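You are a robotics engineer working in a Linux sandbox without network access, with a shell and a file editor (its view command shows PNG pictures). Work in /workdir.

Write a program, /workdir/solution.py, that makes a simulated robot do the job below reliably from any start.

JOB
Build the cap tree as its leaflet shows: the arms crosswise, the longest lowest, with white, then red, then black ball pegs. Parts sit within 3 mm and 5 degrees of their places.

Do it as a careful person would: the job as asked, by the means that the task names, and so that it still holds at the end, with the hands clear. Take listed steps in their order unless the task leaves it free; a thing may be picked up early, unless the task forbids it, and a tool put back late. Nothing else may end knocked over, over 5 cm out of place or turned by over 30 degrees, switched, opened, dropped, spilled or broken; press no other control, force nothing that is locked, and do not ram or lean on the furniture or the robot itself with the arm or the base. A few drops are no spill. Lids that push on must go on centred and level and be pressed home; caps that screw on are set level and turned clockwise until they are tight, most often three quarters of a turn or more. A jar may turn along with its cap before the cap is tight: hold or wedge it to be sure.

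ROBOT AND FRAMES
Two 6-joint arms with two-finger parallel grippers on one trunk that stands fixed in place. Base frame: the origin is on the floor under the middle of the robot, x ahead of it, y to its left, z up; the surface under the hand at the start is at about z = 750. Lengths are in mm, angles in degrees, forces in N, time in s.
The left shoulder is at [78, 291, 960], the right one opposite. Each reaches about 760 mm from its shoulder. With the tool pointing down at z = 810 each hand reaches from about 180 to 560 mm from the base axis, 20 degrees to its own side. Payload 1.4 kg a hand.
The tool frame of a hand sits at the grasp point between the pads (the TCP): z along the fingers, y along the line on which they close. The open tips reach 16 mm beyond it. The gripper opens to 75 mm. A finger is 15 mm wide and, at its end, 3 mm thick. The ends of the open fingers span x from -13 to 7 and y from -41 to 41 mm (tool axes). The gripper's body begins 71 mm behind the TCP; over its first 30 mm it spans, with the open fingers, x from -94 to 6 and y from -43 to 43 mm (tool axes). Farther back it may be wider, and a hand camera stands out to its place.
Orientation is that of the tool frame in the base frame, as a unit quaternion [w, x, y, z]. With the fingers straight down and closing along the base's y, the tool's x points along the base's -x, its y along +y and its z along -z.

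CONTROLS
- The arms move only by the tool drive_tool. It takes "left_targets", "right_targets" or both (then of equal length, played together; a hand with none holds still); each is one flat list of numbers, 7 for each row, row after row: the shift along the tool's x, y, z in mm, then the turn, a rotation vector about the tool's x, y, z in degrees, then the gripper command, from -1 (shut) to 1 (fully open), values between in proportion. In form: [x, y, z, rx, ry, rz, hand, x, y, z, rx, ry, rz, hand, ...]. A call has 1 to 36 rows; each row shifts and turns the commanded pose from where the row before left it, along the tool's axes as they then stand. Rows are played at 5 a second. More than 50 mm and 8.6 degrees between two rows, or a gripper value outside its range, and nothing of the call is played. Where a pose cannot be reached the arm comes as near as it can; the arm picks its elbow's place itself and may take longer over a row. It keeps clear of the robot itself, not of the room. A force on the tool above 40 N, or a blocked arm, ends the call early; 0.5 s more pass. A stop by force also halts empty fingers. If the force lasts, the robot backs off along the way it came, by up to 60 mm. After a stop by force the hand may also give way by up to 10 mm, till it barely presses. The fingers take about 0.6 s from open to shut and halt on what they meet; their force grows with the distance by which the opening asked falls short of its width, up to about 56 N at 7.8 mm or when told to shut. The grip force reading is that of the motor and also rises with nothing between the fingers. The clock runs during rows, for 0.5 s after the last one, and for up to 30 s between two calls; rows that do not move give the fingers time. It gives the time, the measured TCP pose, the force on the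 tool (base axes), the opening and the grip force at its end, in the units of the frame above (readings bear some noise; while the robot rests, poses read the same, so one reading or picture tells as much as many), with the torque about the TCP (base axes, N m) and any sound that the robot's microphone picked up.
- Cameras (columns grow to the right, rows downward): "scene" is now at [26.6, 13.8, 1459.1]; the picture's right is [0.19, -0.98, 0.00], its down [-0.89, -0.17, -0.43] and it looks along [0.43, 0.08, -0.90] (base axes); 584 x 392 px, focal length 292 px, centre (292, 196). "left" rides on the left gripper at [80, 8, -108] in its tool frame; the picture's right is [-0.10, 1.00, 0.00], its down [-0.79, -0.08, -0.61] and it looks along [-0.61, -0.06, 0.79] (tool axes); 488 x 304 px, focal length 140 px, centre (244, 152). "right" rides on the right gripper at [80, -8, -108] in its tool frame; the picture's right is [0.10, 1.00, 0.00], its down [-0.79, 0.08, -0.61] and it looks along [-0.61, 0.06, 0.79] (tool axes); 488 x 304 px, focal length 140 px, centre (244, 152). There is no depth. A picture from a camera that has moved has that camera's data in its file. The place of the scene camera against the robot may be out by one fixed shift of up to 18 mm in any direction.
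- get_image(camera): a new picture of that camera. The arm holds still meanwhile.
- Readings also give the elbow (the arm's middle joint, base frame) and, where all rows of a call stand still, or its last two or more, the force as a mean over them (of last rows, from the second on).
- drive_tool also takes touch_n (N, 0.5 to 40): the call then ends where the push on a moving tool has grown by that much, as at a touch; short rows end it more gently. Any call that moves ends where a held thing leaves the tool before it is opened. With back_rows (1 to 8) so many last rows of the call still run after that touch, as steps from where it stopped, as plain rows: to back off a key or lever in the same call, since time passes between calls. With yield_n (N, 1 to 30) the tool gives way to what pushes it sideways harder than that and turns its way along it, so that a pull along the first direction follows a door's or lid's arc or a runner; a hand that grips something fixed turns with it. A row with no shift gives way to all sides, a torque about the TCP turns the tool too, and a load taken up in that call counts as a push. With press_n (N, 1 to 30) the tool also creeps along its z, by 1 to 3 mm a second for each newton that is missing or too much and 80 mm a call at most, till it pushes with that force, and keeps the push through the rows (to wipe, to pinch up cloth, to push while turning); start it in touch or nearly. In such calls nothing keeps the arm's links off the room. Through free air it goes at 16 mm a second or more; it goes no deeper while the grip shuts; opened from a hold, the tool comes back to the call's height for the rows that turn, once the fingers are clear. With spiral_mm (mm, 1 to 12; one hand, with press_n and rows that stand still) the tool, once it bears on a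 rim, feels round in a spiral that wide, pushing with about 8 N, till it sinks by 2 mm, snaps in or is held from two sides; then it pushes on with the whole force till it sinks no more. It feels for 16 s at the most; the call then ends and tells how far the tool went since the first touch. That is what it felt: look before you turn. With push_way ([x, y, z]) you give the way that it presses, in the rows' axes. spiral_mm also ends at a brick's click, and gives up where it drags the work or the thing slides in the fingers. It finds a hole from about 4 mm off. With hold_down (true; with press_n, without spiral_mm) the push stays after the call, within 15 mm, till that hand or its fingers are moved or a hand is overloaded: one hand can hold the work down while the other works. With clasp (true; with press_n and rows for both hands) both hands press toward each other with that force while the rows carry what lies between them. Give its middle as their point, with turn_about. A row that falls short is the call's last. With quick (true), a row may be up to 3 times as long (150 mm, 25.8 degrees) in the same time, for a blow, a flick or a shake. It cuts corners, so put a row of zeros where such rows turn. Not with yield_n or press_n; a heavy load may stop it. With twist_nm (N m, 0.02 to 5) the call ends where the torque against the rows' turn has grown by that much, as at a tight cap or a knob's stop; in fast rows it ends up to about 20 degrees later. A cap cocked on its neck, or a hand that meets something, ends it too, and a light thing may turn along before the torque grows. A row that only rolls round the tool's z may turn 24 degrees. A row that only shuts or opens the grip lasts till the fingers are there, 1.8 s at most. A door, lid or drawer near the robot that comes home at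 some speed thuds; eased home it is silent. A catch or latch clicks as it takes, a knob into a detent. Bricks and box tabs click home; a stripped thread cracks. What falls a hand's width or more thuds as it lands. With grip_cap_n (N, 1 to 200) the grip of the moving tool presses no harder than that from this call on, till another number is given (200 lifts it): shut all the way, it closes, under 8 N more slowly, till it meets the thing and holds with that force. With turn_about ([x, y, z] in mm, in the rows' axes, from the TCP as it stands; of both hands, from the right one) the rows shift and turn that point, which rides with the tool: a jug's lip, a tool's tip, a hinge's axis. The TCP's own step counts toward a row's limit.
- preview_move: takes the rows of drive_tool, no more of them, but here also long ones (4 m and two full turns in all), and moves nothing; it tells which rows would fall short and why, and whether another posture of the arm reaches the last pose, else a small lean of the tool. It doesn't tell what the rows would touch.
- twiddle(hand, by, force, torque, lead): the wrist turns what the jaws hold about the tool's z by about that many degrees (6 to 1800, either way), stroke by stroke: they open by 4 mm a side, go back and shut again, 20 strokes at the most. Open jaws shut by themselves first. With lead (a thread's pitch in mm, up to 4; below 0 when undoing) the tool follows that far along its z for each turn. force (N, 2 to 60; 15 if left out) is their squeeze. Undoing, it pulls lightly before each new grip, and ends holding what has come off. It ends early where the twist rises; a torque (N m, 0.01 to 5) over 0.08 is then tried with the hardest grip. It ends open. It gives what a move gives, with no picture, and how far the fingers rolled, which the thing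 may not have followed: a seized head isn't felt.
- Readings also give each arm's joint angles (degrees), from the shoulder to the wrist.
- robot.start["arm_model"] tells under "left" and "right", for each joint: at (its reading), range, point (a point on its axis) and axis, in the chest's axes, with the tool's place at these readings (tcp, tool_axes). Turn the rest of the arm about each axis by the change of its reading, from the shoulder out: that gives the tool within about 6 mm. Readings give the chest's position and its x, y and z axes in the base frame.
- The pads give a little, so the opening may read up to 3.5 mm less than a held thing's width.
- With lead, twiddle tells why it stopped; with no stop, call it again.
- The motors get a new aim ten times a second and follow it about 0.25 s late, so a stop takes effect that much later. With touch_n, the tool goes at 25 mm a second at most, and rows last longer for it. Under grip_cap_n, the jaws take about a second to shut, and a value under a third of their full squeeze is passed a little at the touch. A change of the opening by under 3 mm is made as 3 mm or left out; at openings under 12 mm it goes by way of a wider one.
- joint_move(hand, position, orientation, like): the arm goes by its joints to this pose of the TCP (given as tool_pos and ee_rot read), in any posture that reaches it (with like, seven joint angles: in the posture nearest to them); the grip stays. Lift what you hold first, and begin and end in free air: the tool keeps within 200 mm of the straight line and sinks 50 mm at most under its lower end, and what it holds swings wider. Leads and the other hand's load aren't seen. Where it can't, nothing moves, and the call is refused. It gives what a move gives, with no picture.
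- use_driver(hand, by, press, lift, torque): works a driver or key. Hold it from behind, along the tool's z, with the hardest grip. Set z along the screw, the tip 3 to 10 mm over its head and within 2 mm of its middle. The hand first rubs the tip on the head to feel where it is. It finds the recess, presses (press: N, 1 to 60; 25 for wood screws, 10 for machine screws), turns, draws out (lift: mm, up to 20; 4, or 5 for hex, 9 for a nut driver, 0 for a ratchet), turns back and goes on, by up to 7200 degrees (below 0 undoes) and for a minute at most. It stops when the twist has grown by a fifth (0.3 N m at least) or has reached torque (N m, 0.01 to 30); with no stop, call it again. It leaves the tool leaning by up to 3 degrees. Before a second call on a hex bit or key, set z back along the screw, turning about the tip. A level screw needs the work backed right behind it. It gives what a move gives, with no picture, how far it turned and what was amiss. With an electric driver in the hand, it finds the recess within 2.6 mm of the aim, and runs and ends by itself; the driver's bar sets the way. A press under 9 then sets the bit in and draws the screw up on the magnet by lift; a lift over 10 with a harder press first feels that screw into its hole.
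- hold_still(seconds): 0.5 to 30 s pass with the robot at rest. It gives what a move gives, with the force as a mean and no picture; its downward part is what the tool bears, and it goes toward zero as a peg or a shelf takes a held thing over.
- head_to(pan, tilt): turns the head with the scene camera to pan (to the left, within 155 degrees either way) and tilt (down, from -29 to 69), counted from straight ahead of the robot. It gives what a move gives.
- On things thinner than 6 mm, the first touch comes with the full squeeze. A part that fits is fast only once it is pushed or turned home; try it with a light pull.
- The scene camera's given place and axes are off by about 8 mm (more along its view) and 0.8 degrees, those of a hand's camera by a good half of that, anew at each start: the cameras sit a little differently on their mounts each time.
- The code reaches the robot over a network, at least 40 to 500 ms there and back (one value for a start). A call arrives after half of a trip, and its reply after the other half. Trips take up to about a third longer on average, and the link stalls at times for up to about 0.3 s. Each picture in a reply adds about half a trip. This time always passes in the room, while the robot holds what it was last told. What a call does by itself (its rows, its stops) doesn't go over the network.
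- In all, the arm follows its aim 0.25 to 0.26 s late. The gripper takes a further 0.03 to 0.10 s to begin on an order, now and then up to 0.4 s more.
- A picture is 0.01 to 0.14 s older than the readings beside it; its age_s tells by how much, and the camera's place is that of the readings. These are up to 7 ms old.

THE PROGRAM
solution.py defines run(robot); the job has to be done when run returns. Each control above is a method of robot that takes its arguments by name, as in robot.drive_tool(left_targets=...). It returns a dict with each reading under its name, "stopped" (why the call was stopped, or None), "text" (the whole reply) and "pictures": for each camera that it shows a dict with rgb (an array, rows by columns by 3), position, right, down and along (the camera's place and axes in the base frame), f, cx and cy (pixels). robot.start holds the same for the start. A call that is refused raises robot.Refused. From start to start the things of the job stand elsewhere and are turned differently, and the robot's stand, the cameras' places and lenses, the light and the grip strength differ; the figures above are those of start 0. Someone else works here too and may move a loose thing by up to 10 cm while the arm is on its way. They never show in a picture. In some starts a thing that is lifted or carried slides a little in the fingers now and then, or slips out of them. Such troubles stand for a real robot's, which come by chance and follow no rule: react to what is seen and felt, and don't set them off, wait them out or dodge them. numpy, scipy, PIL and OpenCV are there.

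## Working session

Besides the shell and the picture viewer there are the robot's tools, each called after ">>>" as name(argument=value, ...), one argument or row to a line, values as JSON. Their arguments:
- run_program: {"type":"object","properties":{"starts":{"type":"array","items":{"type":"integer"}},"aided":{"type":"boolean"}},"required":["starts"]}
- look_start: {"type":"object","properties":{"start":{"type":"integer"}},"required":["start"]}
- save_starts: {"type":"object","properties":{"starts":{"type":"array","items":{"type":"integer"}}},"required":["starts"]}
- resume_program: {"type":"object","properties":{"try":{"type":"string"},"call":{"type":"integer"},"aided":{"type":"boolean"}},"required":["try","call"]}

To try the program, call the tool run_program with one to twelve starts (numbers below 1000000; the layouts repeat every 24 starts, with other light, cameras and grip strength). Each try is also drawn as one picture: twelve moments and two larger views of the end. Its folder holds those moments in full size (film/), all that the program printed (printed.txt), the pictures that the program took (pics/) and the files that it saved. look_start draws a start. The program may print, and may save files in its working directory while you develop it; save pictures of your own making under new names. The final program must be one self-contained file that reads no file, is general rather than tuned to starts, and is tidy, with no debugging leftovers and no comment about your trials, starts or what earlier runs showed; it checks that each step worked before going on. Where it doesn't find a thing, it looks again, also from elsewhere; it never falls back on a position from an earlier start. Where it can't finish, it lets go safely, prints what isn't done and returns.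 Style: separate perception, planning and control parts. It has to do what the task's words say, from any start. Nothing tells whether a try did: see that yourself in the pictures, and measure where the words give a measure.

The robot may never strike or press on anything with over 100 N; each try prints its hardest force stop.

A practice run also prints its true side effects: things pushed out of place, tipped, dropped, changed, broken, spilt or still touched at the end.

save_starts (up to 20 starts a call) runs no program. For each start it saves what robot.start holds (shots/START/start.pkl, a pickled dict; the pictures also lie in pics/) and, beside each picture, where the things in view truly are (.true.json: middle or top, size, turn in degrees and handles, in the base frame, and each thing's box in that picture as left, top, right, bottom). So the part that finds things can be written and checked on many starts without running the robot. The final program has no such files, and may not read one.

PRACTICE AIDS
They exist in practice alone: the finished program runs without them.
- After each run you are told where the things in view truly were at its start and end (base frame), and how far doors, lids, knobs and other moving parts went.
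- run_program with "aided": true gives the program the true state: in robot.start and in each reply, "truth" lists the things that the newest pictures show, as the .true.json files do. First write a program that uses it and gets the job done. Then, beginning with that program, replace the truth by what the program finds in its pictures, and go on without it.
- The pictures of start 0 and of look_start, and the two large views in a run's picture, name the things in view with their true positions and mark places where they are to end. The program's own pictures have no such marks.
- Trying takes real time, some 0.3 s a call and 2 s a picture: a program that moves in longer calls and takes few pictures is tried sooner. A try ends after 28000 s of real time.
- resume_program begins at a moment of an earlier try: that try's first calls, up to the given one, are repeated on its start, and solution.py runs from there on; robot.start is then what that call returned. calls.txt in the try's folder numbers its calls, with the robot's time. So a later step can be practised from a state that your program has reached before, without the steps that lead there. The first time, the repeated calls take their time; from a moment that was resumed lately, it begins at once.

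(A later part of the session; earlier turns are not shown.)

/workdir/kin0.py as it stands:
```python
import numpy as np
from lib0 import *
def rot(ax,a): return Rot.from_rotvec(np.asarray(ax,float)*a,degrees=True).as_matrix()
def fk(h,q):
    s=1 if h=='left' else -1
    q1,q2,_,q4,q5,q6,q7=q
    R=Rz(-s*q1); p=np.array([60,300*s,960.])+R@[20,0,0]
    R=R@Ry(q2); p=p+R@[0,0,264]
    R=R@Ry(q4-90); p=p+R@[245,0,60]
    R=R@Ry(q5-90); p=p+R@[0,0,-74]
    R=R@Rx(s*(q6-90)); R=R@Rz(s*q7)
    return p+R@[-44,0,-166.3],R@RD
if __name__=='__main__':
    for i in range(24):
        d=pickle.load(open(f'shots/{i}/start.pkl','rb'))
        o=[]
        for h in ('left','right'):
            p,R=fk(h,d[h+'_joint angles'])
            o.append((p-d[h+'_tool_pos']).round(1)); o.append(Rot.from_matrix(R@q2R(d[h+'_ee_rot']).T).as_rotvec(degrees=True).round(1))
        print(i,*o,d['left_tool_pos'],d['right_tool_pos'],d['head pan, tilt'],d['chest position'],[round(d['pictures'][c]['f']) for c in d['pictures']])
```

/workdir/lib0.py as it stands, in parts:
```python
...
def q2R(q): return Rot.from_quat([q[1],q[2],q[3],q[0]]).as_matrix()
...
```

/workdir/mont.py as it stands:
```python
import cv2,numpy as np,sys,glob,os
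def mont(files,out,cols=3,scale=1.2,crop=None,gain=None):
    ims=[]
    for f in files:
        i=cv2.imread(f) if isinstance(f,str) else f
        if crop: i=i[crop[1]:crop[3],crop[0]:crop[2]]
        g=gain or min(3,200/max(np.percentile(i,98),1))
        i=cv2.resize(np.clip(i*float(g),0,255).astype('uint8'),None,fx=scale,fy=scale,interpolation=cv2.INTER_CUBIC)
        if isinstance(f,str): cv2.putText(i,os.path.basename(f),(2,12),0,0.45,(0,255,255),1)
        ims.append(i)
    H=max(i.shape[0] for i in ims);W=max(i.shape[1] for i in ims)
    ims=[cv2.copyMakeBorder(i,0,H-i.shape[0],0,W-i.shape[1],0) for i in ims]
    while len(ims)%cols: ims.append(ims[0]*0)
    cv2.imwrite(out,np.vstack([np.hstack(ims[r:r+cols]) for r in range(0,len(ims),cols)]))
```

```bash
cd /workdir; cat > vis0.py <<'E'
import numpy as np, cv2
from scipy.spatial.transform import Rotation as Rot
def pose(R=np.eye(3),p=(0,0,0)):
    T=np.eye(4);T[:3,:3]=R;T[:3,3]=p;return T
def inv(T): return pose(T[:3,:3].T,-T[:3,:3].T@T[:3,3])
def app(T,P): return np.asarray(P,float)@T[:3,:3].T+T[:3,3]
def rv2R(v): return cv2.Rodrigues(np.radians(np.asarray(v,float)))[0]
def R2rv(R): return Rot.from_matrix(R).as_rotvec(degrees=True)
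def twist(d,pivot):
    R=rv2R(d[3:]);return pose(R,pivot-R@pivot+d[:3])
def box(sx,sy,z0,z1,x=0,y=0): return ('box',np.array([x,y,(z0+z1)/2]),np.array([sx/2,sy/2,(z1-z0)/2]))
def cyl(r,z0,z1,x=0,y=0): return ('cyl',np.array([x,y,(z0+z1)/2]),np.array([r,r,(z1-z0)/2]))
def ball(r,z): return ('ball',np.array([0,0,z],float),np.array([r,r,r],float))
D=dict(ten=16,tenh=30,disc=14,post=34,sq=17,hole=5.5,inset=16,pin=5,pinh=13,col=10,cube=34,cubeh=32,rx=-202,ry=-54,rw=130,rl=200)
def shapes(D=D):
    S={}
    S['tree foot']=([cyl(85,0,D['disc']),box(D['post'],D['post'],D['disc'],122-D['tenh']),box(D['ten'],D['ten'],122-D['tenh'],122)],[],61)
    S['trunk block']=([box(34,34,0,104-D['tenh']),box(D['ten'],D['ten'],104-D['tenh'],104)],[box(D['sq'],D['sq'],0,0)],52)
    for n,L in (('long',320),('medium',260),('short',200)):
        S[n+' arm']=([box(L,34,0,14)],[box(D['sq'],D['sq'],14,14)]+[cyl(D['hole'],14,14,s*(L/2-D['inset'])) for s in (1,-1)],7)
    S['ball peg']=([ball(19,42),cyl(D['col'],D['pinh'],27),cyl(D['pin'],0,D['pinh'])],[],30.5)
    S['tree top']=([ball(24,52),box(D['cube'],D['cube'],0,D['cubeh'])],[box(D['sq'],D['sq'],0,0)],38)
    S['cap tree board']=([box(620,350,0,8)],[],11.5)
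    return S
class View:
    def __init__(s,pic,T=None):
        s.T=pose(np.array([pic['right'],pic['down'],pic['along']]).T,pic['position']) if T is None else T
        u,_,v=np.linalg.svd(s.T[:3,:3]);s.T[:3,:3]=u@v
        s.f=pic['f'];s.c=np.array([pic['cx'],pic['cy']])-.5
        s.rgb=np.asarray(pic['rgb']);s.im=cv2.GaussianBlur(np.log(s.rgb.astype(np.float32)+20),(0,0),0.6)
        s.free=np.ones(s.rgb.shape[:2],bool)
    def proj(s,P):
        Q=(P-s.T[:3,3])@s.T[:3,:3];z=np.maximum(Q[...,2:],1e-3)
        return Q[...,:2]/z*s.f+s.c,Q[...,2]
def hidden(P,eye,bodies,shrink=.4):
    out=np.zeros(len(P),bool)
    for (solids,_,_),T in bodies:
        Ti=inv(T);p=app(Ti,P);e=app(Ti,eye)
        for k,c,h in solids:
            o=p-c;d=e-p;h=h-shrink
            lo=np.zeros(len(P));hi=np.ones(len(P))
            ax={'box':[0,1,2],'cyl':[2],'ball':[]}[k]
            for a in ax:
                dd=np.where(abs(d[:,a])<1e-9,1e-9,d[:,a]);t1=(-h[a]-o[:,a])/dd;t2=(h[a]-o[:,a])/dd
                lo=np.maximum(lo,np.minimum(t1,t2));hi=np.minimum(hi,np.maximum(t1,t2))
            if k!='box':
                n=2 if k=='cyl' else 3
                A=(d[:,:n]**2).sum(1)+1e-12;B=(d[:,:n]*o[:,:n]).sum(1);C=(o[:,:n]**2).sum(1)-h[0]**2
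                r=np.sqrt(np.maximum(B*B-A*C,0));lo=np.maximum(lo,(-B-r)/A);hi=np.minimum(hi,(-B+r)/A)
            out|=lo<hi
    return out
def outline(shape,T,view,px=6):
    eye=app(inv(T),view.T[:3,3]);A=[];B=[];M=[]
    def line(a,b):
        dist=max(np.linalg.norm((a+b)/2-eye),30)
        n=int(np.clip(round(np.linalg.norm(b-a)*view.f/dist/px),1,40));t=np.linspace(0,1,n+1)[:,None]
        m=min(.2,1.0*dist/view.f/np.linalg.norm(b-a));t=m+t*(1-2*m)
        P=a+t*(b-a);A.append(P[:-1]);B.append(P[1:])
    def circle(c,u,v,r):
        n=int(np.clip(round(6.28*r*view.f/np.linalg.norm(c-eye)/px),10,60));t=(np.arange(n)*2*np.pi/n)[:,None]
        m=c+r*(np.cos(t)*u+np.sin(t)*v);tg=(np.cos(t)*v-np.sin(t)*u)*r*np.pi/n
        A.append(m-tg);B.append(m+tg)
    I=np.eye(3)
    for k,c,h in shape[0]+shape[1]:
        if k=='box':
            for a in range(3):
                if h[a]==0: continue
                b1,b2=(a+1)%3,(a+2)%3
                for s1 in {-h[b1],h[b1]}:
                    for s2 in {-h[b2],h[b2]}:
                        m=c+I[b1]*s1+I[b2]*s2;line(m-I[a]*h[a],m+I[a]*h[a])
        elif k=='cyl':
            for z in {-h[2],h[2]}: circle(c+I[2]*z,I[0],I[1],h[0])
            e=(eye-c)[:2];d=np.linalg.norm(e)
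            if h[2]>0 and d>h[0]:
                for s in (1,-1):
                    t=np.arctan2(e[1],e[0])+s*np.arccos(h[0]/d);m=c+h[0]*np.array([np.cos(t),np.sin(t),0]);line(m-I[2]*h[2],m+I[2]*h[2])
        else:
            e=eye-c;d=np.linalg.norm(e);e=e/d;u=np.cross(e,I[np.argmin(abs(e))]);u/=np.linalg.norm(u)
            circle(c+e*h[0]**2/d,u,np.cross(e,u),h[0]*np.sqrt(max(1-(h[0]/d)**2,.01)))
    return app(T,np.vstack(A)),app(T,np.vstack(B))
def segments(view,bodies,others=()):
    AB=[outline(s,T,view) for s,T in bodies];A=np.vstack([x[0] for x in AB]);B=np.vstack([x[1] for x in AB]);P=(A+B)/2
    who=np.concatenate([np.full(len(x[0]),i) for i,x in enumerate(AB)])
    uv,z=view.proj(P);t=view.proj(B)[0]-view.proj(A)[0];ln=np.linalg.norm(t,axis=1)
    H,W=view.free.shape
    ok=(z>15)&(uv[:,0]>3)&(uv[:,0]<W-4)&(uv[:,1]>3)&(uv[:,1]<H-4)&(ln>1)&(ln<40)
    ok[ok]=view.free[uv[ok,1].round().astype(int),uv[ok,0].round().astype(int)]
    ok[ok]=~hidden(P[ok],view.T[:3,3],list(bodies)+list(others))
    t=t[ok];ln=ln[ok]
    return P[ok],uv[ok],t,np.c_[-t[:,1],t[:,0]]/ln[:,None],ln,who[ok]
def peaks(view,uv,t,n,reach,K=5):
    d=np.arange(-reach-1.5,reach+1.6,.5);a=np.linspace(-.4,.4,5)
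    g=(uv[:,None,None]+a[None,:,None,None]*t[:,None,None]+d[None,None,:,None]*n[:,None,None]).astype(np.float32)
    v=cv2.remap(view.im,g[...,0].reshape(len(uv),-1),g[...,1].reshape(len(uv),-1),cv2.INTER_LINEAR,borderMode=cv2.BORDER_REPLICATE).reshape(len(uv),5,-1,3).mean(1)
    v=np.sqrt(np.exp(v))/4
    gr=v[:,4:]-v[:,:-4];m=gr.mean(2,keepdims=True);r=np.sqrt(m[...,0]**2+3*((gr-m)**2).mean(2));d=d[2:-2]
    l,c,h=r[:,:-2],r[:,1:-1],r[:,2:]
    s=np.where((c>l)&(c>=h),c,0);pos=d[1:-1]+.25*(l-h)/np.minimum(l-2*c+h,-1e-9)*(s>0)
    i=np.argsort(-s,1)[:,:K]
    return np.take_along_axis(pos,i,1),np.take_along_axis(s,i,1)
def jac(view,P,n,pivot):
    R=view.T[:3,:3];Q=(P-view.T[:3,3])@R
    g=np.c_[n,-(n*Q[:,:2]).sum(1)/Q[:,2]]*view.f/Q[:,2:]@R.T
    return np.c_[g,np.radians(np.cross(P-pivot,g))]
def fit(view,bodies,pivot,cov,others=(),rounds=3,seed=0):
    rng=np.random.default_rng(seed);L=np.linalg.cholesky(cov);z=np.zeros(6)
    for it in range(rounds):
        X=twist(L@z,pivot)
        P,uv,t,n,ln,who=segments(view,[(s,X@T) for s,T in bodies],others)
        if len(P)<6: return None
        J=jac(view,P,n,pivot+(L@z)[:3])@L;w=np.minimum(ln/6,1)
        sp=np.median(np.linalg.norm(J,axis=1))
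        reach=np.clip(3*sp,3,40) if it==0 else 4
        pos,st=peaks(view,uv,t,n,np.ceil(reach),K=8 if it==0 else 3);st=st**2/(st**2+.06**2)
        def lik(Z,sig):
            return st*np.exp(-.5*((((Z-z)@J.T)[...,None]-pos)/sig)**2)
        if it==0:
            Z=rng.normal(size=(1500,6));Z[0]=0;sig=np.clip(sp/3,1,3)
            sc=np.concatenate([(np.log(.15+lik(y,sig).max(2))*w).sum(1) for y in np.array_split(Z,10)])-.5*(Z*Z).sum(1)
            Z=Z[np.argsort(-sc)[:24]];sigs=np.geomspace(sig,.7,8)
        else: Z=z[None].copy();sigs=[1.2,.9,.7,.6,.5,.5]
        for sig in sigs:
            e=lik(Z,sig);r=e/(.15+e.sum(2,keepdims=True));W=r.sum(2)*w/sig**2;b=(r*pos).sum(2)*w/sig**2+W*(J@z)
            Hs=np.einsum('mn,ni,nj->mij',W,J,J);Z=np.linalg.solve(Hs+np.eye(6),(b@J)[...,None])[...,0]
        e=lik(Z,.7).max(2);k=np.argmax((np.log(.15+e)*w).sum(1)-.5*(Z*Z).sum(1));z=Z[k]
    Li=np.linalg.inv(L)
    return dict(X=twist(L@z,pivot),d=L@z,info=Li.T@Hs[k]@Li,q=(e[k]*w).sum()/w.sum(),n=len(P),score=(np.log(1+e[k]/.15)*w).sum())
def draw(view,bodies,scale=2,crop=None,others=()):
    g=min(3,200/np.percentile(view.rgb,98))
    im=cv2.resize(np.clip(view.rgb[...,::-1]*g,0,255).astype('uint8'),None,fx=scale,fy=scale,interpolation=cv2.INTER_CUBIC)
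    if bodies:
        P,uv,t,n,ln,who=segments(view,bodies,others)
        for a,b in zip(uv-t*.25,uv+t*.25): cv2.line(im,tuple((((a+.5)*scale-.5)*16).astype(int)),tuple((((b+.5)*scale-.5)*16).astype(int)),(0,255,0),1,cv2.LINE_AA,4)
    if crop is not None: im=im[int(crop[1]*scale):int(crop[3]*scale),int(crop[0]*scale):int(crop[2]*scale)]
    return im
def true_bodies(things,S):
    out=[]
    for t in things:
        if t['name'] in S and 'size' in t and not t['tilt']:
            s=S[t['name']];c=np.array(t['centre']);c[2]=t['foot_top_z'][0]
            out.append((s,pose(rv2R([0,0,t['yaw']]),c)))
    return out
E
cat > cal1.py <<'E'
import pickle,sys
from vis0 import *
from lib0 import q2R
from mont import mont
run=sys.argv[1]
start,log=pickle.load(open(f'runs/{run}/log.pkl','rb'))
th={}
for r,p in log:
    for t in (p['truth'] if isinstance(p['truth'],list) else p['truth']['things']):
        if 'size' in t: th[(t['name'],tuple(t['centre']))]=t
things=list(th.values());S=shapes();B=true_bodies(things,S)
res=[];ims=[]
for r,p in log:
    h,pic=list(p['pictures'].items())[0]
    v=View(pic)
    if h!='scene':
        m=np.zeros(v.free.shape,np.uint8)
        poly=np.array([[100,304],[100,215],[135,195],[203,128],[212,128],[210,215],[280,205],[274,128],[284,128],[360,200],[400,215],[400,304]],np.int32)
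        cv2.fillPoly(m,[poly],1);v.free=m==0
    piv=v.T[:3,3]
    f=fit(v,B,piv,np.diag([8,8,8,3,3,3.])**2,rounds=4)
    if f is None: continue
    T0=v.T.copy();v.T=inv(f['X'])@v.T
    res.append((h,r,T0,v.T,f,pic));ims.append(draw(v,B,1.2))
    E=inv(T0)@v.T
    if len(sys.argv)>2: print(h,f['n'],round(f['q'],2),'dp',(v.T[:3,3]-T0[:3,3]).round(1),'dr',R2rv(v.T[:3,:3]@T0[:3,:3].T).round(1),'cam',E[:3,3].round(1),R2rv(E[:3,:3]).round(1))
pickle.dump((things,res),open(f'runs/{run}/fit.pkl','wb'))
mont(ims[1:60:7],'v/a.png',3,1,gain=1)
E
time python3 cal1.py 006_start8 v | head -44
```

```text
scene 665 0.75 dp [ 1.8  3.3 -3.4] dr [0.2 0.3 0.3] cam [-3.1 -0.   4. ] [-0.3 -0.4 -0.1]
left 428 0.53 dp [-14.6  -5.5  -0.9] dr [-2.7 -1.9  2.3] cam [-14.7  -0.8  -5.2] [-3.1  2.4 -0.6]
left 503 0.58 dp [-13.9 -10.   -2.4] dr [-2.8 -2.   2.6] cam [-16.1  -3.9  -4.8] [-3.1  2.1 -2.2]
left 470 0.5 dp [ -1.7 -14.4  -2.6] dr [-3.4 -3.1  2.1] cam [-13.2  -3.6  -5.6] [-1.7  0.9 -4.7]
left 482 0.6 dp [-16.8 -11.6  -3.5] dr [-2.7 -2.   2.7] cam [-19.3  -5.6  -5.1] [-3.1  2.  -2.3]
left 482 0.61 dp [-15.7 -11.1  -3.5] dr [-2.7 -2.   2.9] cam [-18.3  -5.3  -4.6] [-3.1  2.2 -2.3]
left 486 0.6 dp [-16.3 -11.9  -3.6] dr [-2.7 -2.   2.7] cam [-19.2  -5.4  -4.5] [-3.   2.  -2.2]
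left 515 0.44 dp [-25.4  -7.2 -10.3] dr [-3.  -3.1  1.9] cam [-20.2 -15.  -13.1] [-4.1  1.7 -1.6]
left 518 0.65 dp [ -7.4 -12.7  -1.9] dr [-1.4 -3.3  3.2] cam [-10.8  -8.6  -5.4] [-2.9  0.7 -3.8]
left 479 0.46 dp [-23.3 -12.1 -10.2] dr [-3.4 -4.2  1. ] cam [ -3.4 -18.3 -21.2] [-2.7 -0.5 -4.8]
left 397 0.64 dp [-17.2  -4.6   1.2] dr [-1.  -3.1  3.4] cam [-16.8   5.3   2.7] [-0.7  4.6 -0.7]
left 394 0.62 dp [-16.   -4.1   1.8] dr [-0.8 -3.1  3.6] cam [-15.6   5.3   2. ] [-0.6  4.7 -0.8]
left 396 0.63 dp [-16.7  -2.9   0.9] dr [-1.1 -3.2  3.5] cam [-16.4   3.8   1.9] [-0.8  4.7 -0.7]
left 510 0.65 dp [ -8.4 -15.8  -1.2] dr [-2.3 -3.1  3.1] cam [-13.6  -7.   -9.4] [-2.4  1.  -4.2]
left 312 0.56 dp [-13.2  -0.8   3.9] dr [-0.7 -1.6  3. ] cam [-12.9   5.    0.1] [-0.4  3.4  0.4]
left 360 0.56 dp [-13.3  -5.8   1.6] dr [-1.6 -1.8  3.1] cam [-14.4   1.7  -1.3] [-2.   3.3 -0.8]
left 491 0.63 dp [-6.4 -9.7 -0.8] dr [-0.8 -3.2  3.2] cam [-9.6 -5.7 -3.4] [-3.2  1.3 -3.1]
left 494 0.63 dp [-6.6 -9.7 -1.2] dr [-0.8 -3.2  3.2] cam [-9.5 -6.1 -3.3] [-3.2  1.3 -3.1]
left 491 0.6 dp [ -6.6 -10.1  -1. ] dr [-0.8 -3.2  3.1] cam [-9.9 -6.  -3.5] [-3.1  1.2 -3. ]
left 440 0.63 dp [ -7.4 -16.8  -1.9] dr [-3.2 -3.4  2.8] cam [-10.9  -7.1 -13.1] [-1.2  0.9 -5.3]
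left 419 0.67 dp [ -3.1 -14.7   0.7] dr [-2.5 -3.4  3.2] cam [-11.7  -3.5  -8.8] [-1.7  1.1 -4.9]
left 532 0.59 dp [ -9.5 -11.1  -0.2] dr [-2.3 -3.1  3. ] cam [-12.6  -3.3  -6.5] [-3.3  1.9 -3. ]
left 468 0.65 dp [ -9.7 -10.2  -2.9] dr [-1.1 -3.   3.4] cam [-13.2  -5.5  -0.8] [-3.1  2.3 -2.5]
left 467 0.65 dp [-10.  -11.2  -3.2] dr [-1.  -2.9  3.3] cam [-14.4  -5.5  -0.4] [-3.1  2.3 -2.3]
left 472 0.65 dp [-10.5 -11.2  -3.2] dr [-1.  -2.9  3.2] cam [-14.5  -5.9  -0.8] [-3.1  2.3 -2.3]
left 456 0.67 dp [-12.4   2.3   4.4] dr [-0.2 -2.   2.9] cam [-10.4   2.7  -8. ] [-0.7  3.4  0.8]
left 539 0.62 dp [-10.  -14.7  -2.3] dr [-2.4 -2.9  3.2] cam [-15.   -7.1  -6.8] [-2.9  1.4 -3.8]
left 527 0.45 dp [-25.8 -10.2  -6. ] dr [-2.3 -4.1  2.7] cam [-21.4 -11.8 -14.6] [-4.6  2.6 -1.3]
left 278 0.57 dp [-11.8   0.6   4.6] dr [-0.5 -2.   3.1] cam [-11.3   5.6  -0.5] [0.1 3.7 0.3]
left 290 0.47 dp [-9.7 10.3  0.5] dr [-1.5 -1.5  3.2] cam [-11.9  -2.9  -7. ] [-1.   3.8 -0. ]
left 277 0.57 dp [-12.7  -1.4   4.6] dr [-0.4 -2.1  2.8] cam [-11.8   6.6   1.4] [0.3 3.5 0.4]
left 447 0.58 dp [-14.4  -5.3   1.2] dr [-2.5 -2.5  2.5] cam [-14.7   1.9  -4. ] [-3.2  2.8  0.2]
left 302 0.56 dp [-12.3   3.9   5.1] dr [-0.5 -2.4  3.3] cam [-12.6   5.9  -1. ] [0.8 4.  0. ]
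left 315 0.54 dp [-9.1  7.5  6.1] dr [-0.1 -2.   3. ] cam [-11.2   4.9  -5. ] [1.  3.5 0.4]
left 528 0.5 dp [ -6.1 -15.1  -4.5] dr [-3.2 -2.7  2.8] cam [-13.4  -7.5  -7.1] [-1.7  1.  -4.6]
left 527 0.43 dp [ -0.6 -16.   -4.3] dr [-3.  -2.5  3. ] cam [-15.6  -5.   -2.6] [-1.5  1.3 -4.5]
left 523 0.43 dp [ -1.6 -15.8  -3.9] dr [-3.1 -2.4  3.1] cam [-15.2  -5.   -3.6] [-1.4  1.4 -4.6]
left 404 0.68 dp [ -2.2 -14.4   0.8] dr [-2.2 -3.5  3.2] cam [-11.1  -3.7  -8.8] [-1.7  0.9 -4.9]
left 286 0.57 dp [-5.9  5.9  4.5] dr [ 0.6 -1.9  2.3] cam [-8.   4.8 -1.8] [1.8 2.4 0.7]
right 311 0.67 dp [ 8.4 -2.3 -1.6] dr [-1.1  1.6  1.9] cam [-8.5  0.1  2.6] [ 1.6  2.  -0.6]
right 543 0.67 dp [  2.3 -10.3  -5.6] dr [-2.1  1.4  1.7] cam [-9.5 -4.3  5.8] [ 1.   0.8 -2.8]
right 320 0.66 dp [ 6.7  2.3 -1.7] dr [0.6 0.4 1.5] cam [-6.4 -0.9  3.4] [-0.7  1.5 -0.1]
right 383 0.73 dp [ 4.6 -5.9 -0. ] dr [-0.1  1.6  1.7] cam [-7.4  0.8  0.9] [ 1.5  1.6 -0.7]
right 385 0.71 dp [ 5.  -6.   0.3] dr [-0.2  1.6  1.6] cam [-7.7  1.2  0.8] [ 1.5  1.6 -0.7]
real	0m10.943s
user	0m11.083s
sys	0m0.265s
```

View /workdir/v/a.png

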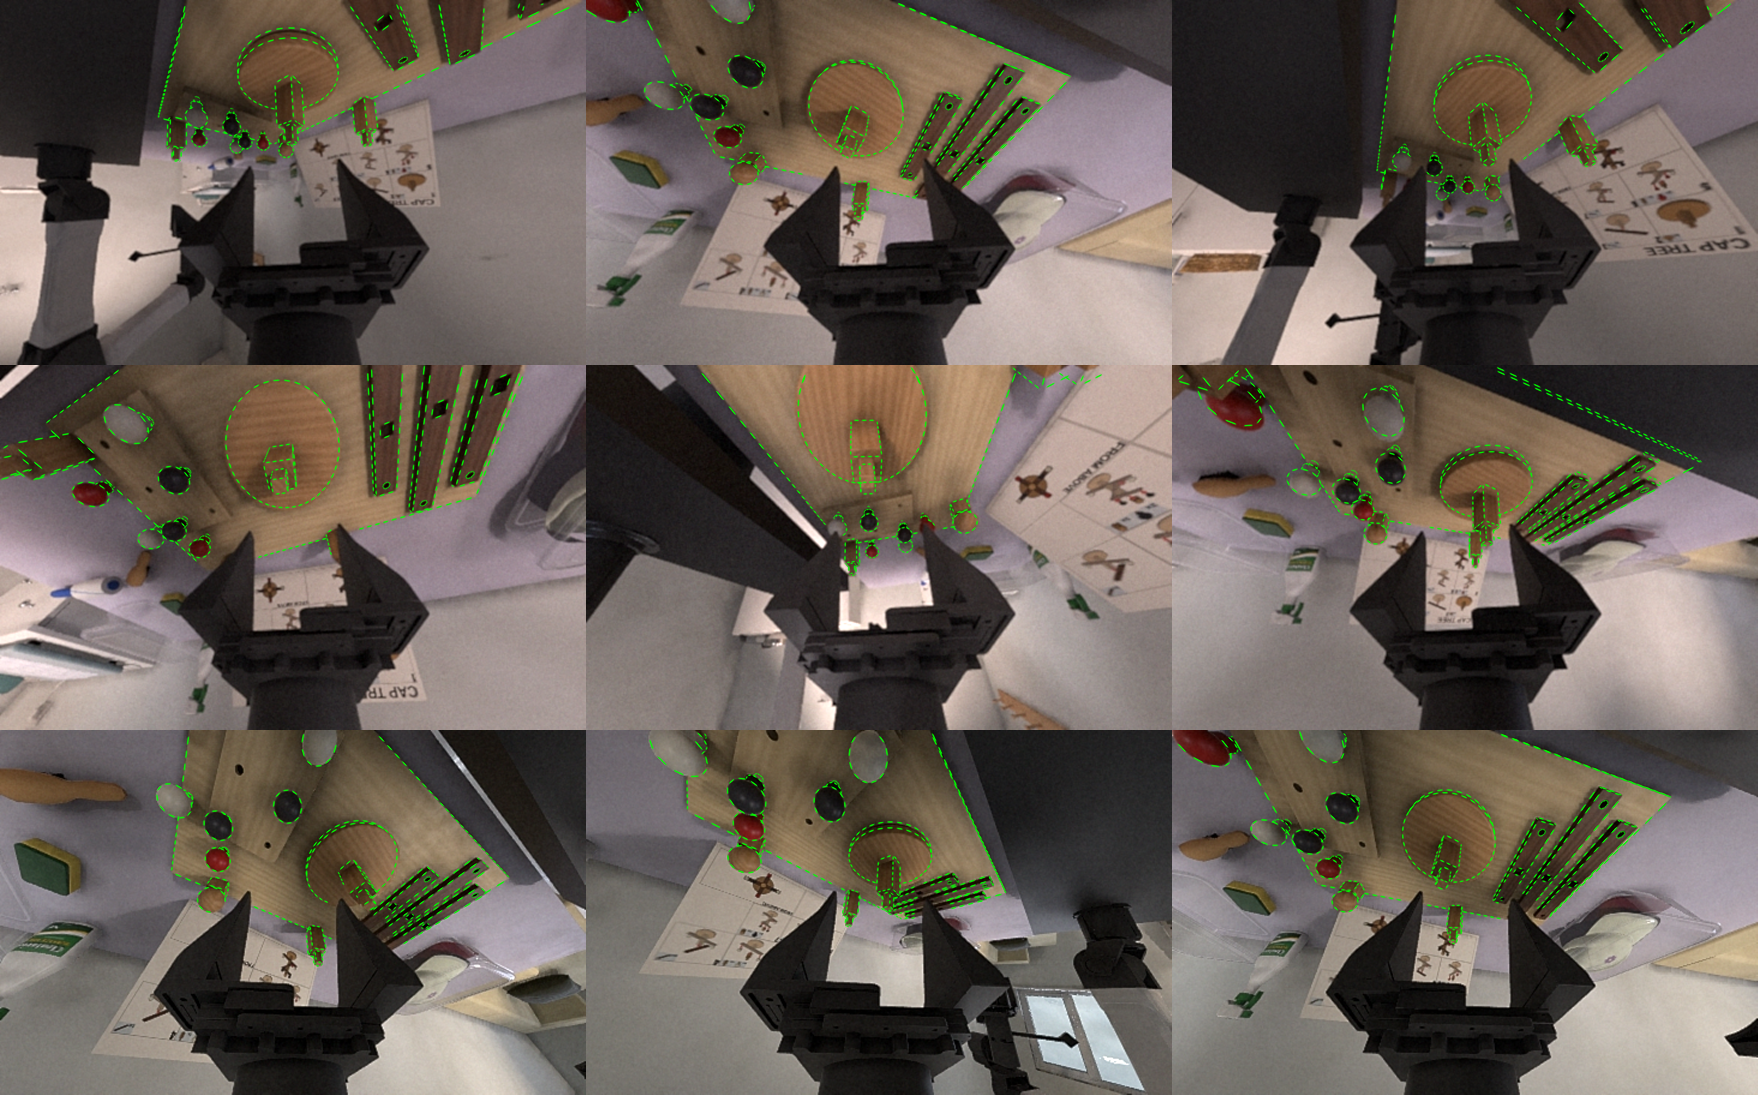

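```bash
cd /workdir; python3 cal1.py 006_start9; python3 cal1.py 006_start18; cat > cal2.py <<'E'
import pickle,sys
from vis0 import *
from lib0 import *
from kin0 import fk
from scipy.optimize import least_squares
np.set_printoptions(suppress=True,linewidth=200)
for run in sys.argv[1:]:
  things,res=pickle.load(open(f'runs/{run}/fit.pkl','rb'))
  for h in ('left','right'):
    D_=[x for x in res if x[0]==h and x[4]['q']>.54]
    Tt=[pose(Rot.from_quat(np.roll(x[1][h+'_ee_rot'],-1)).as_matrix(),x[1][h+'_tool_pos']) for x in D_]
    M=inv(Tt[0])@D_[0][2]
    Q=[np.array(x[1][h+'_joint angles']) for x in D_]
    def model(p,kind,i):
        q=Q[i].copy();T=Tt[i]
        if 'j' in kind:
            q[[0,1,3,4,5,6]]+=p[6:12]; a,b=fk(h,q);c,d=fk(h,Q[i]);T=pose(b,a)@inv(pose(d,c))@T
        if 'b' in kind: T=twist(p[12:18],np.array([60,300 if h=='left' else -300,960]))@T
        if 'w' in kind: T=twist(np.r_[p[12:18]],T[:3,3])@T
        return T@twist(p[:6],np.zeros(3))@inv(Tt[i])@D_[i][2]
    for kind in ('','j','b','w','jb','jw'):
        def f(p):
            o=[]
            for i,x in enumerate(D_):
                T=model(p,kind,i);o.append(np.r_[T[:3,3]-x[3][:3,3],4*R2rv(T[:3,:3]@x[3][:3,:3].T)])
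            return np.r_[np.ravel(o),p*.02]
        s=least_squares(f,np.zeros(18),loss='soft_l1');r=s.fun[:-18].reshape(-1,6)/[1,1,1,4,4,4]
        print(run,h,len(D_),kind.ljust(2),'rms',np.sqrt((r**2).mean(0)).round(2),s.x[:6].round(1),s.x[6:12].round(1),s.x[12:].round(1))
E
python3 cal2.py 006_start8 006_start9 006_start18
python3 - <<'E'
import pickle
for s in (9,18):
  st,log=pickle.load(open(f'/workdir/runs/006_start{s}/log.pkl','rb'))
  n=0
  for r,p in log:
    for k in r:
        if 'reach' in k or 'clear' in k:
            n+=1
            if n<6: print(r['right_tool_pos'],r['left_tool_pos'],k,r[k][:200])
E
```

```text
006_start8 left 29    rms [3.86 4.76 3.73 1.76 2.26 0.17] [ 0.4 -8.8 -5.2  0.  -2.7 -3.3] [0. 0. 0. 0. 0. 0.] [0. 0. 0. 0. 0. 0.]
006_start8 left 29 j  rms [1.49 3.07 2.85 0.51 0.41 0.32] [ -4.4 -23.6  -9.2  -0.4   0.2 -29.2] [  1.4  -1.8   3.3  -4.5   1.4 -24.8] [0. 0. 0. 0. 0. 0.]
006_start8 left 29 b  rms [1.34 2.07 4.43 0.41 0.33 0.16] [ -0.   -4.  -10.5  -0.    0.2  -3.2] [ 0.  0.  0.  0. -0. -0.] [ -1.3  -6.2 -23.3  -1.   -3.1   0.1]
006_start8 left 29 w  rms [1.46 1.99 2.44 0.39 0.33 0.15] [ -0.   -3.6 -11.4   0.    0.3  -3.4] [-0.  0. -0.  0.  0.  0.] [-1.2 -6.2 -6.9 -1.  -3.3 -0.1]
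006_start8 left 29 jb rms [0.85 1.15 0.61 0.14 0.2  0.15] [ 1.  -0.3 -7.3  0.   0.2  0.7] [-0.1  1.1  0.7 -3.7  0.1  3.9] [-11.7   1.1  -1.4   0.2  -1.8   0.1]
006_start8 left 29 jw rms [0.98 1.14 1.25 0.14 0.2  0.15] [ 0.7  3.6 -9.   0.   0.3  5.6] [-0.1  0.6  0.3 -2.8  0.1  8.8] [-9.5 -0.1  0.2  0.1 -1.9  0.1]
006_start8 right 38    rms [1.36 1.48 1.79 1.05 0.55 0.28] [ 1.7 -4.2  4.  -0.6  1.4 -1.7] [0. 0. 0. 0. 0. 0.] [0. 0. 0. 0. 0. 0.]
006_start8 right 38 j  rms [0.84 1.4  1.68 0.26 0.25 0.23] [-0.7 -3.2  2.9 -0.3  0.3 -1.3] [-0.4  0.8 -0.8  1.4 -0.4 -0.8] [0. 0. 0. 0. 0. 0.]
006_start8 right 38 b  rms [1.07 1.38 1.84 0.71 0.15 0.27] [ 0.8 -3.4  4.  -0.8  0.4 -2.2] [ 0.  0. -0.  0.  0.  0.] [-1.5  0.4  7.5 -0.9  0.9 -0.4]
006_start8 right 38 w  rms [1.05 1.39 1.9  0.58 0.18 0.27] [ 0.4 -3.4  3.9 -0.9  0.  -3.2] [ 0.  0. -0.  0. -0.  0.] [ 0.  -1.8 -0.6 -1.1  1.2 -1.4]
006_start8 right 38 jb rms [0.66 0.9  0.58 0.12 0.13 0.12] [-1.7 -8.4  0.6 -0.6  0.3 -8.4] [-0.3  0.6 -0.7  1.9 -1.3  6.3] [ 3.1  1.3 -5.4 -0.6 -1.  -0.3]
006_start8 right 38 jw rms [0.69 0.85 1.15 0.11 0.13 0.13] [-1.4 -7.5  0.4 -0.6  0.3 -7.2] [-0.6  0.5 -0.9  2.4 -1.6  5.4] [ 4.4  1.7 -4.9 -0.7 -1.4  0.2]
006_start9 left 34    rms [5.56 2.46 3.56 0.78 0.95 0.46] [-2.5 -7.4  1.2  0.8 -0.1 -1.2] [0. 0. 0. 0. 0. 0.] [0. 0. 0. 0. 0. 0.]
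006_start9 left 34 j  rms [5.67 2.53 3.39 0.66 0.7  0.34] [-2.8  2.8 -2.4  0.5  0.4 10.7] [-0.1 -0.6  1.2 -1.  -0.9 11.8] [0. 0. 0. 0. 0. 0.]
006_start9 left 34 b  rms [5.88 2.11 3.34 0.65 0.84 0.45] [-3.5 -6.8 -0.   1.1  0.2 -0.3] [-0.  0. -0. -0.  0.  0.] [-3.7 -2.2 -2.7 -0.4 -0.3  0.9]
006_start9 left 34 w  rms [5.84 2.08 3.41 0.63 0.7  0.42] [-3.  -6.4 -0.2  1.4  0.2  1.4] [-0.  0.  0.  0.  0.  0.] [-2.2 -0.1 -1.2 -0.4 -0.3  2.6]
006_start9 left 34 jb rms [5.76 2.14 3.67 0.28 0.69 0.26] [-2.8  8.3 -1.1  0.6  0.4 18.4] [-0.2  0.5 -0.8  0.7 -1.8 19.2] [-0.9  1.8 -6.7  0.3 -1.3  0.2]
006_start9 left 34 jw rms [5.96 2.13 3.52 0.3  0.68 0.26] [-2.6 -0.  -2.6  0.7  0.4  7.2] [-0.3  0.1 -0.8  1.  -1.8  7.7] [-0.1  1.8 -6.7  0.4 -1.3  0.3]
006_start9 right 37    rms [1.54 1.58 4.05 1.02 1.45 0.32] [ 5.2 -1.4  1.6  0.9  1.3 -0.5] [0. 0. 0. 0. 0. 0.] [0. 0. 0. 0. 0. 0.]
006_start9 right 37 j  rms [1.05 1.15 2.39 0.39 0.43 0.31] [ 1.3  3.  -0.4  0.3 -0.   3.1] [ 0.2  0.5 -0.3  0.8  1.7 -3.8] [0. 0. 0. 0. 0. 0.]
006_start9 right 37 b  rms [1.11 1.18 2.38 0.41 0.47 0.15] [ 1.6  0.9  0.7  0.5 -0.4 -0. ] [-0.  0.  0.  0.  0. -0.] [ 4.2 -6.5  6.6 -1.9 -0.3  0.5]
006_start9 right 37 w  rms [1.09 0.92 2.52 0.41 0.39 0.17] [ 2.3  1.   2.2  0.5 -0.4  0.6] [-0. -0. -0.  0. -0.  0.] [ 1.7 -4.3 -1.7 -2.  -0.7  1. ]
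006_start9 right 37 jb rms [0.94 0.99 1.89 0.35 0.4  0.18] [ 1.9 -0.3 -1.1  0.3 -0.  -2.3] [ 0.2  0.6 -0.1  1.1  0.8  2. ] [ 5.  -1.  -3.2 -0.3 -1.   0.2]
006_start9 right 37 jw rms [1.12 0.97 2.05 0.35 0.38 0.17] [-10.6 -32.7  -0.3   0.3  -0.2 -46. ] [ 0.2  0.3  0.1  1.1  0.3 46.2] [ 5.6 -0.4 -0.7 -0.7 -1.5  0.5]
006_start18 left 33    rms [4.2  6.29 4.39 1.03 1.07 0.46] [-5.3 -0.1  2.6 -1.8 -1.  -0.5] [0. 0. 0. 0. 0. 0.] [0. 0. 0. 0. 0. 0.]
006_start18 left 33 j  rms [4.98 4.72 3.3  0.45 0.7  0.22] [-8.3 13.5 -6.7 -0.4 -0.8 19.7] [ 1.  -1.1  3.  -3.6  1.  21.4] [0. 0. 0. 0. 0. 0.]
006_start18 left 33 b  rms [4.38 3.24 3.45 0.73 0.62 0.21] [-6.1  2.1 -9.4 -0.5 -0.9 -0.5] [-0. -0.  0. -0.  0.  0.] [ -1.9  -4.6 -16.8  -0.4  -1.7   0.3]
006_start18 left 33 w  rms [4.69 3.16 3.74 0.74 0.59 0.21] [ -6.    1.9 -10.5  -0.5  -0.9  -0.2] [ 0.  0.  0. -0. -0.  0.] [ -1.9  -3.9 -13.3  -0.4  -1.7   0.6]
006_start18 left 33 jb rms [4.41 3.46 3.39 0.36 0.55 0.17] [-9.6 17.7 -5.4 -0.1 -0.6 25.5] [-0.1 -0.4 -3.5  2.2  0.7 26.1] [ -5.   -2.2 -25.    0.3  -0.5   0.1]
006_start18 left 33 jw rms [4.52 3.47 3.42 0.37 0.53 0.17] [-8.6 15.1 -5.5 -0.  -0.6 21.7] [ 0.1 -0.5 -3.5  2.1  0.7 22. ] [ -4.7  -1.8 -24.7   0.3  -0.4   0.7]
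006_start18 right 34    rms [1.93 1.85 2.87 0.75 1.34 0.29] [ -3.8 -10.8   4.2   1.3   1.3  -1.6] [0. 0. 0. 0. 0. 0.] [0. 0. 0. 0. 0. 0.]
006_start18 right 34 j  rms [1.28 1.28 1.59 0.22 0.27 0.19] [-5.7  4.   2.1  0.3  0.  15.1] [ -0.1   1.1  -0.9   1.3   1.3 -16.8] [0. 0. 0. 0. 0. 0.]
006_start18 right 34 b  rms [1.08 1.11 1.87 0.25 0.28 0.16] [-5.7 -7.7  3.1  0.1 -0.3 -1.8] [ 0.  0.  0. -0.  0.  0.] [ 0.4 -1.8  8.8 -2.1 -0.1 -0.4]
006_start18 right 34 w  rms [1.41 0.87 1.64 0.27 0.24 0.16] [-5.  -6.8  4.4 -0.  -0.3 -1.7] [ 0.  0.  0. -0.  0.  0.] [ 3.6 -3.6 -0.6 -2.3 -0.2 -0.3]
006_start18 right 34 jb rms [0.77 0.79 0.54 0.1  0.19 0.13] [-5.1  3.4  1.1  0.  -0.1 13.9] [ -0.2   0.4   0.    1.3   0.3 -15.8] [ 3.5  3.1 -2.3 -0.6 -1.  -0.2]
006_start18 right 34 jw rms [0.99 0.82 1.01 0.11 0.18 0.16] [-6.5 11.2  1.4 -0.1 -0.1 25.4] [ -0.4   0.4  -0.    1.2   0.1 -27.2] [ 3.4  2.1 -0.6 -0.9 -1.2  0. ]
[250.3, -421.1, 985.4] [224.3, 267.3, 958.1] left hand out of reach, approached as far as the arm can row 7 (row 7: the arm would meet the robot's body; short by 23.0 mm and 6.0 degrees)
[250.3, -421.1, 985.4] [224.3, 267.4, 958.1] left hand out of reach, approached as far as the arm can row 1 (row 1: the arm would meet the robot's body; short by 23.0 mm and 5.0 degrees)
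[250.3, -421.1, 985.4] [224.3, 267.4, 958.1] left hand out of reach, approached as far as the arm can row 1 (row 1: the arm would meet the robot's body; short by 8.0 mm and 7.0 degrees)
[250.3, -421.0, 985.3] [154.4, 247.6, 996.5] left hand out of reach, approached as far as the arm can row 10 (row 10: joint 4 at its end (1 is at the shoulder); short by 10.0 mm and 6.0 degrees)
[250.2, -421.0, 985.3] [163.2, 257.6, 988.8] left hand out of reach, approached as far as the arm can row 1 (row 1: joint 4 at its end (1 is at the shoulder); short by 17.0 mm and 3.0 degrees)
[247.3, -420.6, 984.2] [213.6, 251.8, 959.3] left hand out of reach, approached as far as the arm can row 7 (row 7: the arm would meet the robot's body; short by 8.0 mm and 2.0 degrees)
[247.3, -420.6, 984.3] [213.6, 251.7, 959.1] left hand out of reach, approached as far as the arm can row 1 (row 1: the arm would meet the robot's body; short by 23.0 mm and 5.0 degrees)
[247.3, -420.6, 984.3] [213.6, 251.7, 959.1] left hand out of reach, approached as far as the arm can row 1 (row 1: the arm would meet the robot's body; short by 10.0 mm and 7.0 degrees)
[247.8, -419.8, 984.4] [162.4, 224.5, 1002.4] left hand out of reach, approached as far as the arm can row 2 (row 2: joint 4 at its end (1 is at the shoulder); short by 22.0 mm and 3.0 degrees)
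[248.2, -419.7, 984.4] [197.2, 136.7, 985.9] left hand out of reach, approached as far as the arm can row 15 (row 15: joint 4 at its end (1 is at the shoulder); short by 2.0 mm and 5.0 degrees)
```

```bash
cd /workdir; cat > cal3.py <<'E'
import pickle,sys
from vis0 import *
from lib0 import *
from kin0 import fk
from scipy.optimize import least_squares
np.set_printoptions(suppress=True,linewidth=200)
poly=np.array([[100,304],[100,215],[135,195],[203,125],[215,125],[213,215],[277,205],[271,125],[286,125],[360,195],[400,215],[400,304]],np.int32)
S=shapes()
for run in sys.argv[1:]:
  things,res=pickle.load(open(f'runs/{run}/fit.pkl','rb'));B=true_bodies(things,S);out=[];RR=[]
  for h in ('left','right'):
    D_=[list(x) for x in res if x[0]==h]
    Tt=[pose(q2R(x[1][h+'_ee_rot']),x[1][h+'_tool_pos']) for x in D_]
    Q=[np.array(x[1][h+'_joint angles']) for x in D_]
    def model(p,i):
        q=Q[i].copy();T=Tt[i]
        q[[0,1,3,4,5,6]]+=p[6:12]; a,b=fk(h,q);c,d=fk(h,Q[i]);T=pose(b,a)@inv(pose(d,c))@T
        T=twist(p[12:18],np.array([60,300 if h=='left' else -300,960]))@T
        return T@twist(p[:6],np.array([80,0,-108]))@inv(Tt[i])@D_[i][2]
    for it in range(3):
        def f(p):
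            o=[]
            for i,x in enumerate(D_):
                T=model(p,i);o.append(np.r_[T[:3,3]-x[3][:3,3],4*R2rv(T[:3,:3]@x[3][:3,:3].T)])
            return np.r_[np.ravel(o),p/np.r_[4,4,4,.5,.5,.5,[3]*6,[10]*3,[2]*3]]
        s=least_squares(f,np.zeros(18),loss='cauchy',f_scale=1.5);r=s.fun[:-18].reshape(-1,6)/[1,1,1,4,4,4]
        if it==2:break
        for i,x in enumerate(D_):
            v=View(x[5],model(s.x,i));m=np.zeros(v.free.shape,np.uint8);cv2.fillPoly(m,[poly],1);v.free=m==0
            ft=fit(v,B,v.T[:3,3],np.diag([3,3,3,.6,.6,.6])**2,rounds=3);v.T=inv(ft['X'])@v.T;x[3]=v.T;x[4]=ft
            if it==1:
                P,uv,t,n,ln,who=segments(v,B);pos,st=peaks(v,uv,t,n,3,1);e=uv-v.c;rad=np.linalg.norm(e,axis=1);c=(e*n).sum(1)/rad
                k=(st[:,0]>.1)&(abs(c)>.7);RR.append(np.c_[rad[k],pos[k,0]/c[k]])
    print(run,h,'rms',np.sqrt((r**2).mean(0)).round(2),s.x[:6].round(1),s.x[6:12].round(1),s.x[12:].round(1),np.mean([x[4]['q'] for x in D_]).round(2))
    out+=D_
  RR=np.vstack(RR);print([np.median(RR[(RR[:,0]>a)&(RR[:,0]<a+30),1]).round(2) for a in range(0,270,30)])
  pickle.dump((things,out),open(f'runs/{run}/fit2.pkl','wb'))
E
python3 cal3.py 006_start8 006_start9 006_start18
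```

```text
006_start8 left rms [0.88 0.93 0.61 0.14 0.17 0.14] [ 0.7 -1.  -6.8  0.1  0.3 -0. ] [-0.1  1.   0.7 -3.7  0.1  3.1] [-11.6   0.9  -0.9   0.2  -1.8   0.1] 0.59
006_start8 right rms [0.67 0.89 0.58 0.11 0.13 0.12] [-1.3 -3.2  0.3 -0.6  0.2  0. ] [-0.4  0.6 -0.6  1.8 -1.3 -2.1] [ 3.1  1.3 -4.8 -0.6 -1.  -0.2] 0.68
[np.float64(-0.02), np.float64(-0.21), np.float64(-0.08), np.float64(-0.07), np.float64(-0.01), np.float64(0.03), np.float64(0.03), np.float64(-0.08), np.float64(-0.33)]
006_start9 left rms [1.58 1.12 1.13 0.14 0.31 0.18] [-2.8 -3.8 -0.7  0.5  0.4  0.1] [-0.3  0.7 -0.8  0.6 -1.8  0.9] [-1.1  1.9 -5.4  0.3 -1.3  0.1] 0.67
006_start9 right rms [0.84 1.14 1.72 0.23 0.32 0.19] [ 1.8  1.9 -1.2  0.3  0.  -0.1] [ 0.2  0.6 -0.1  1.1  0.8 -0.3] [ 4.7 -0.5 -4.  -0.2 -1.2  0.1] 0.62
[np.float64(0.04), np.float64(-0.1), np.float64(-0.11), np.float64(-0.05), np.float64(0.04), np.float64(0.16), np.float64(0.06), np.float64(-0.3), np.float64(-0.23)]
006_start18 left rms [1.55 1.34 1.67 0.15 0.29 0.16] [-4.3  2.5  2.1 -0.1 -0.5 -0.1] [ 0.1 -0.2 -1.6 -0.   0.7  0.9] [-6.1 -0.2 -8.1  0.4 -0.5 -0. ] 0.69
006_start18 right rms [0.71 0.75 0.5  0.14 0.19 0.14] [-5.2 -5.7  1.2 -0.  -0.   0.1] [-0.3  0.4 -0.1  1.5  0.3 -1.9] [ 3.8  3.2 -2.8 -0.5 -1.1 -0.1] 0.62
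[np.float64(-0.08), np.float64(-0.16), np.float64(-0.13), np.float64(-0.03), np.float64(0.08), np.float64(0.1), np.float64(0.1), np.float64(-0.21), np.float64(0.02)]
```

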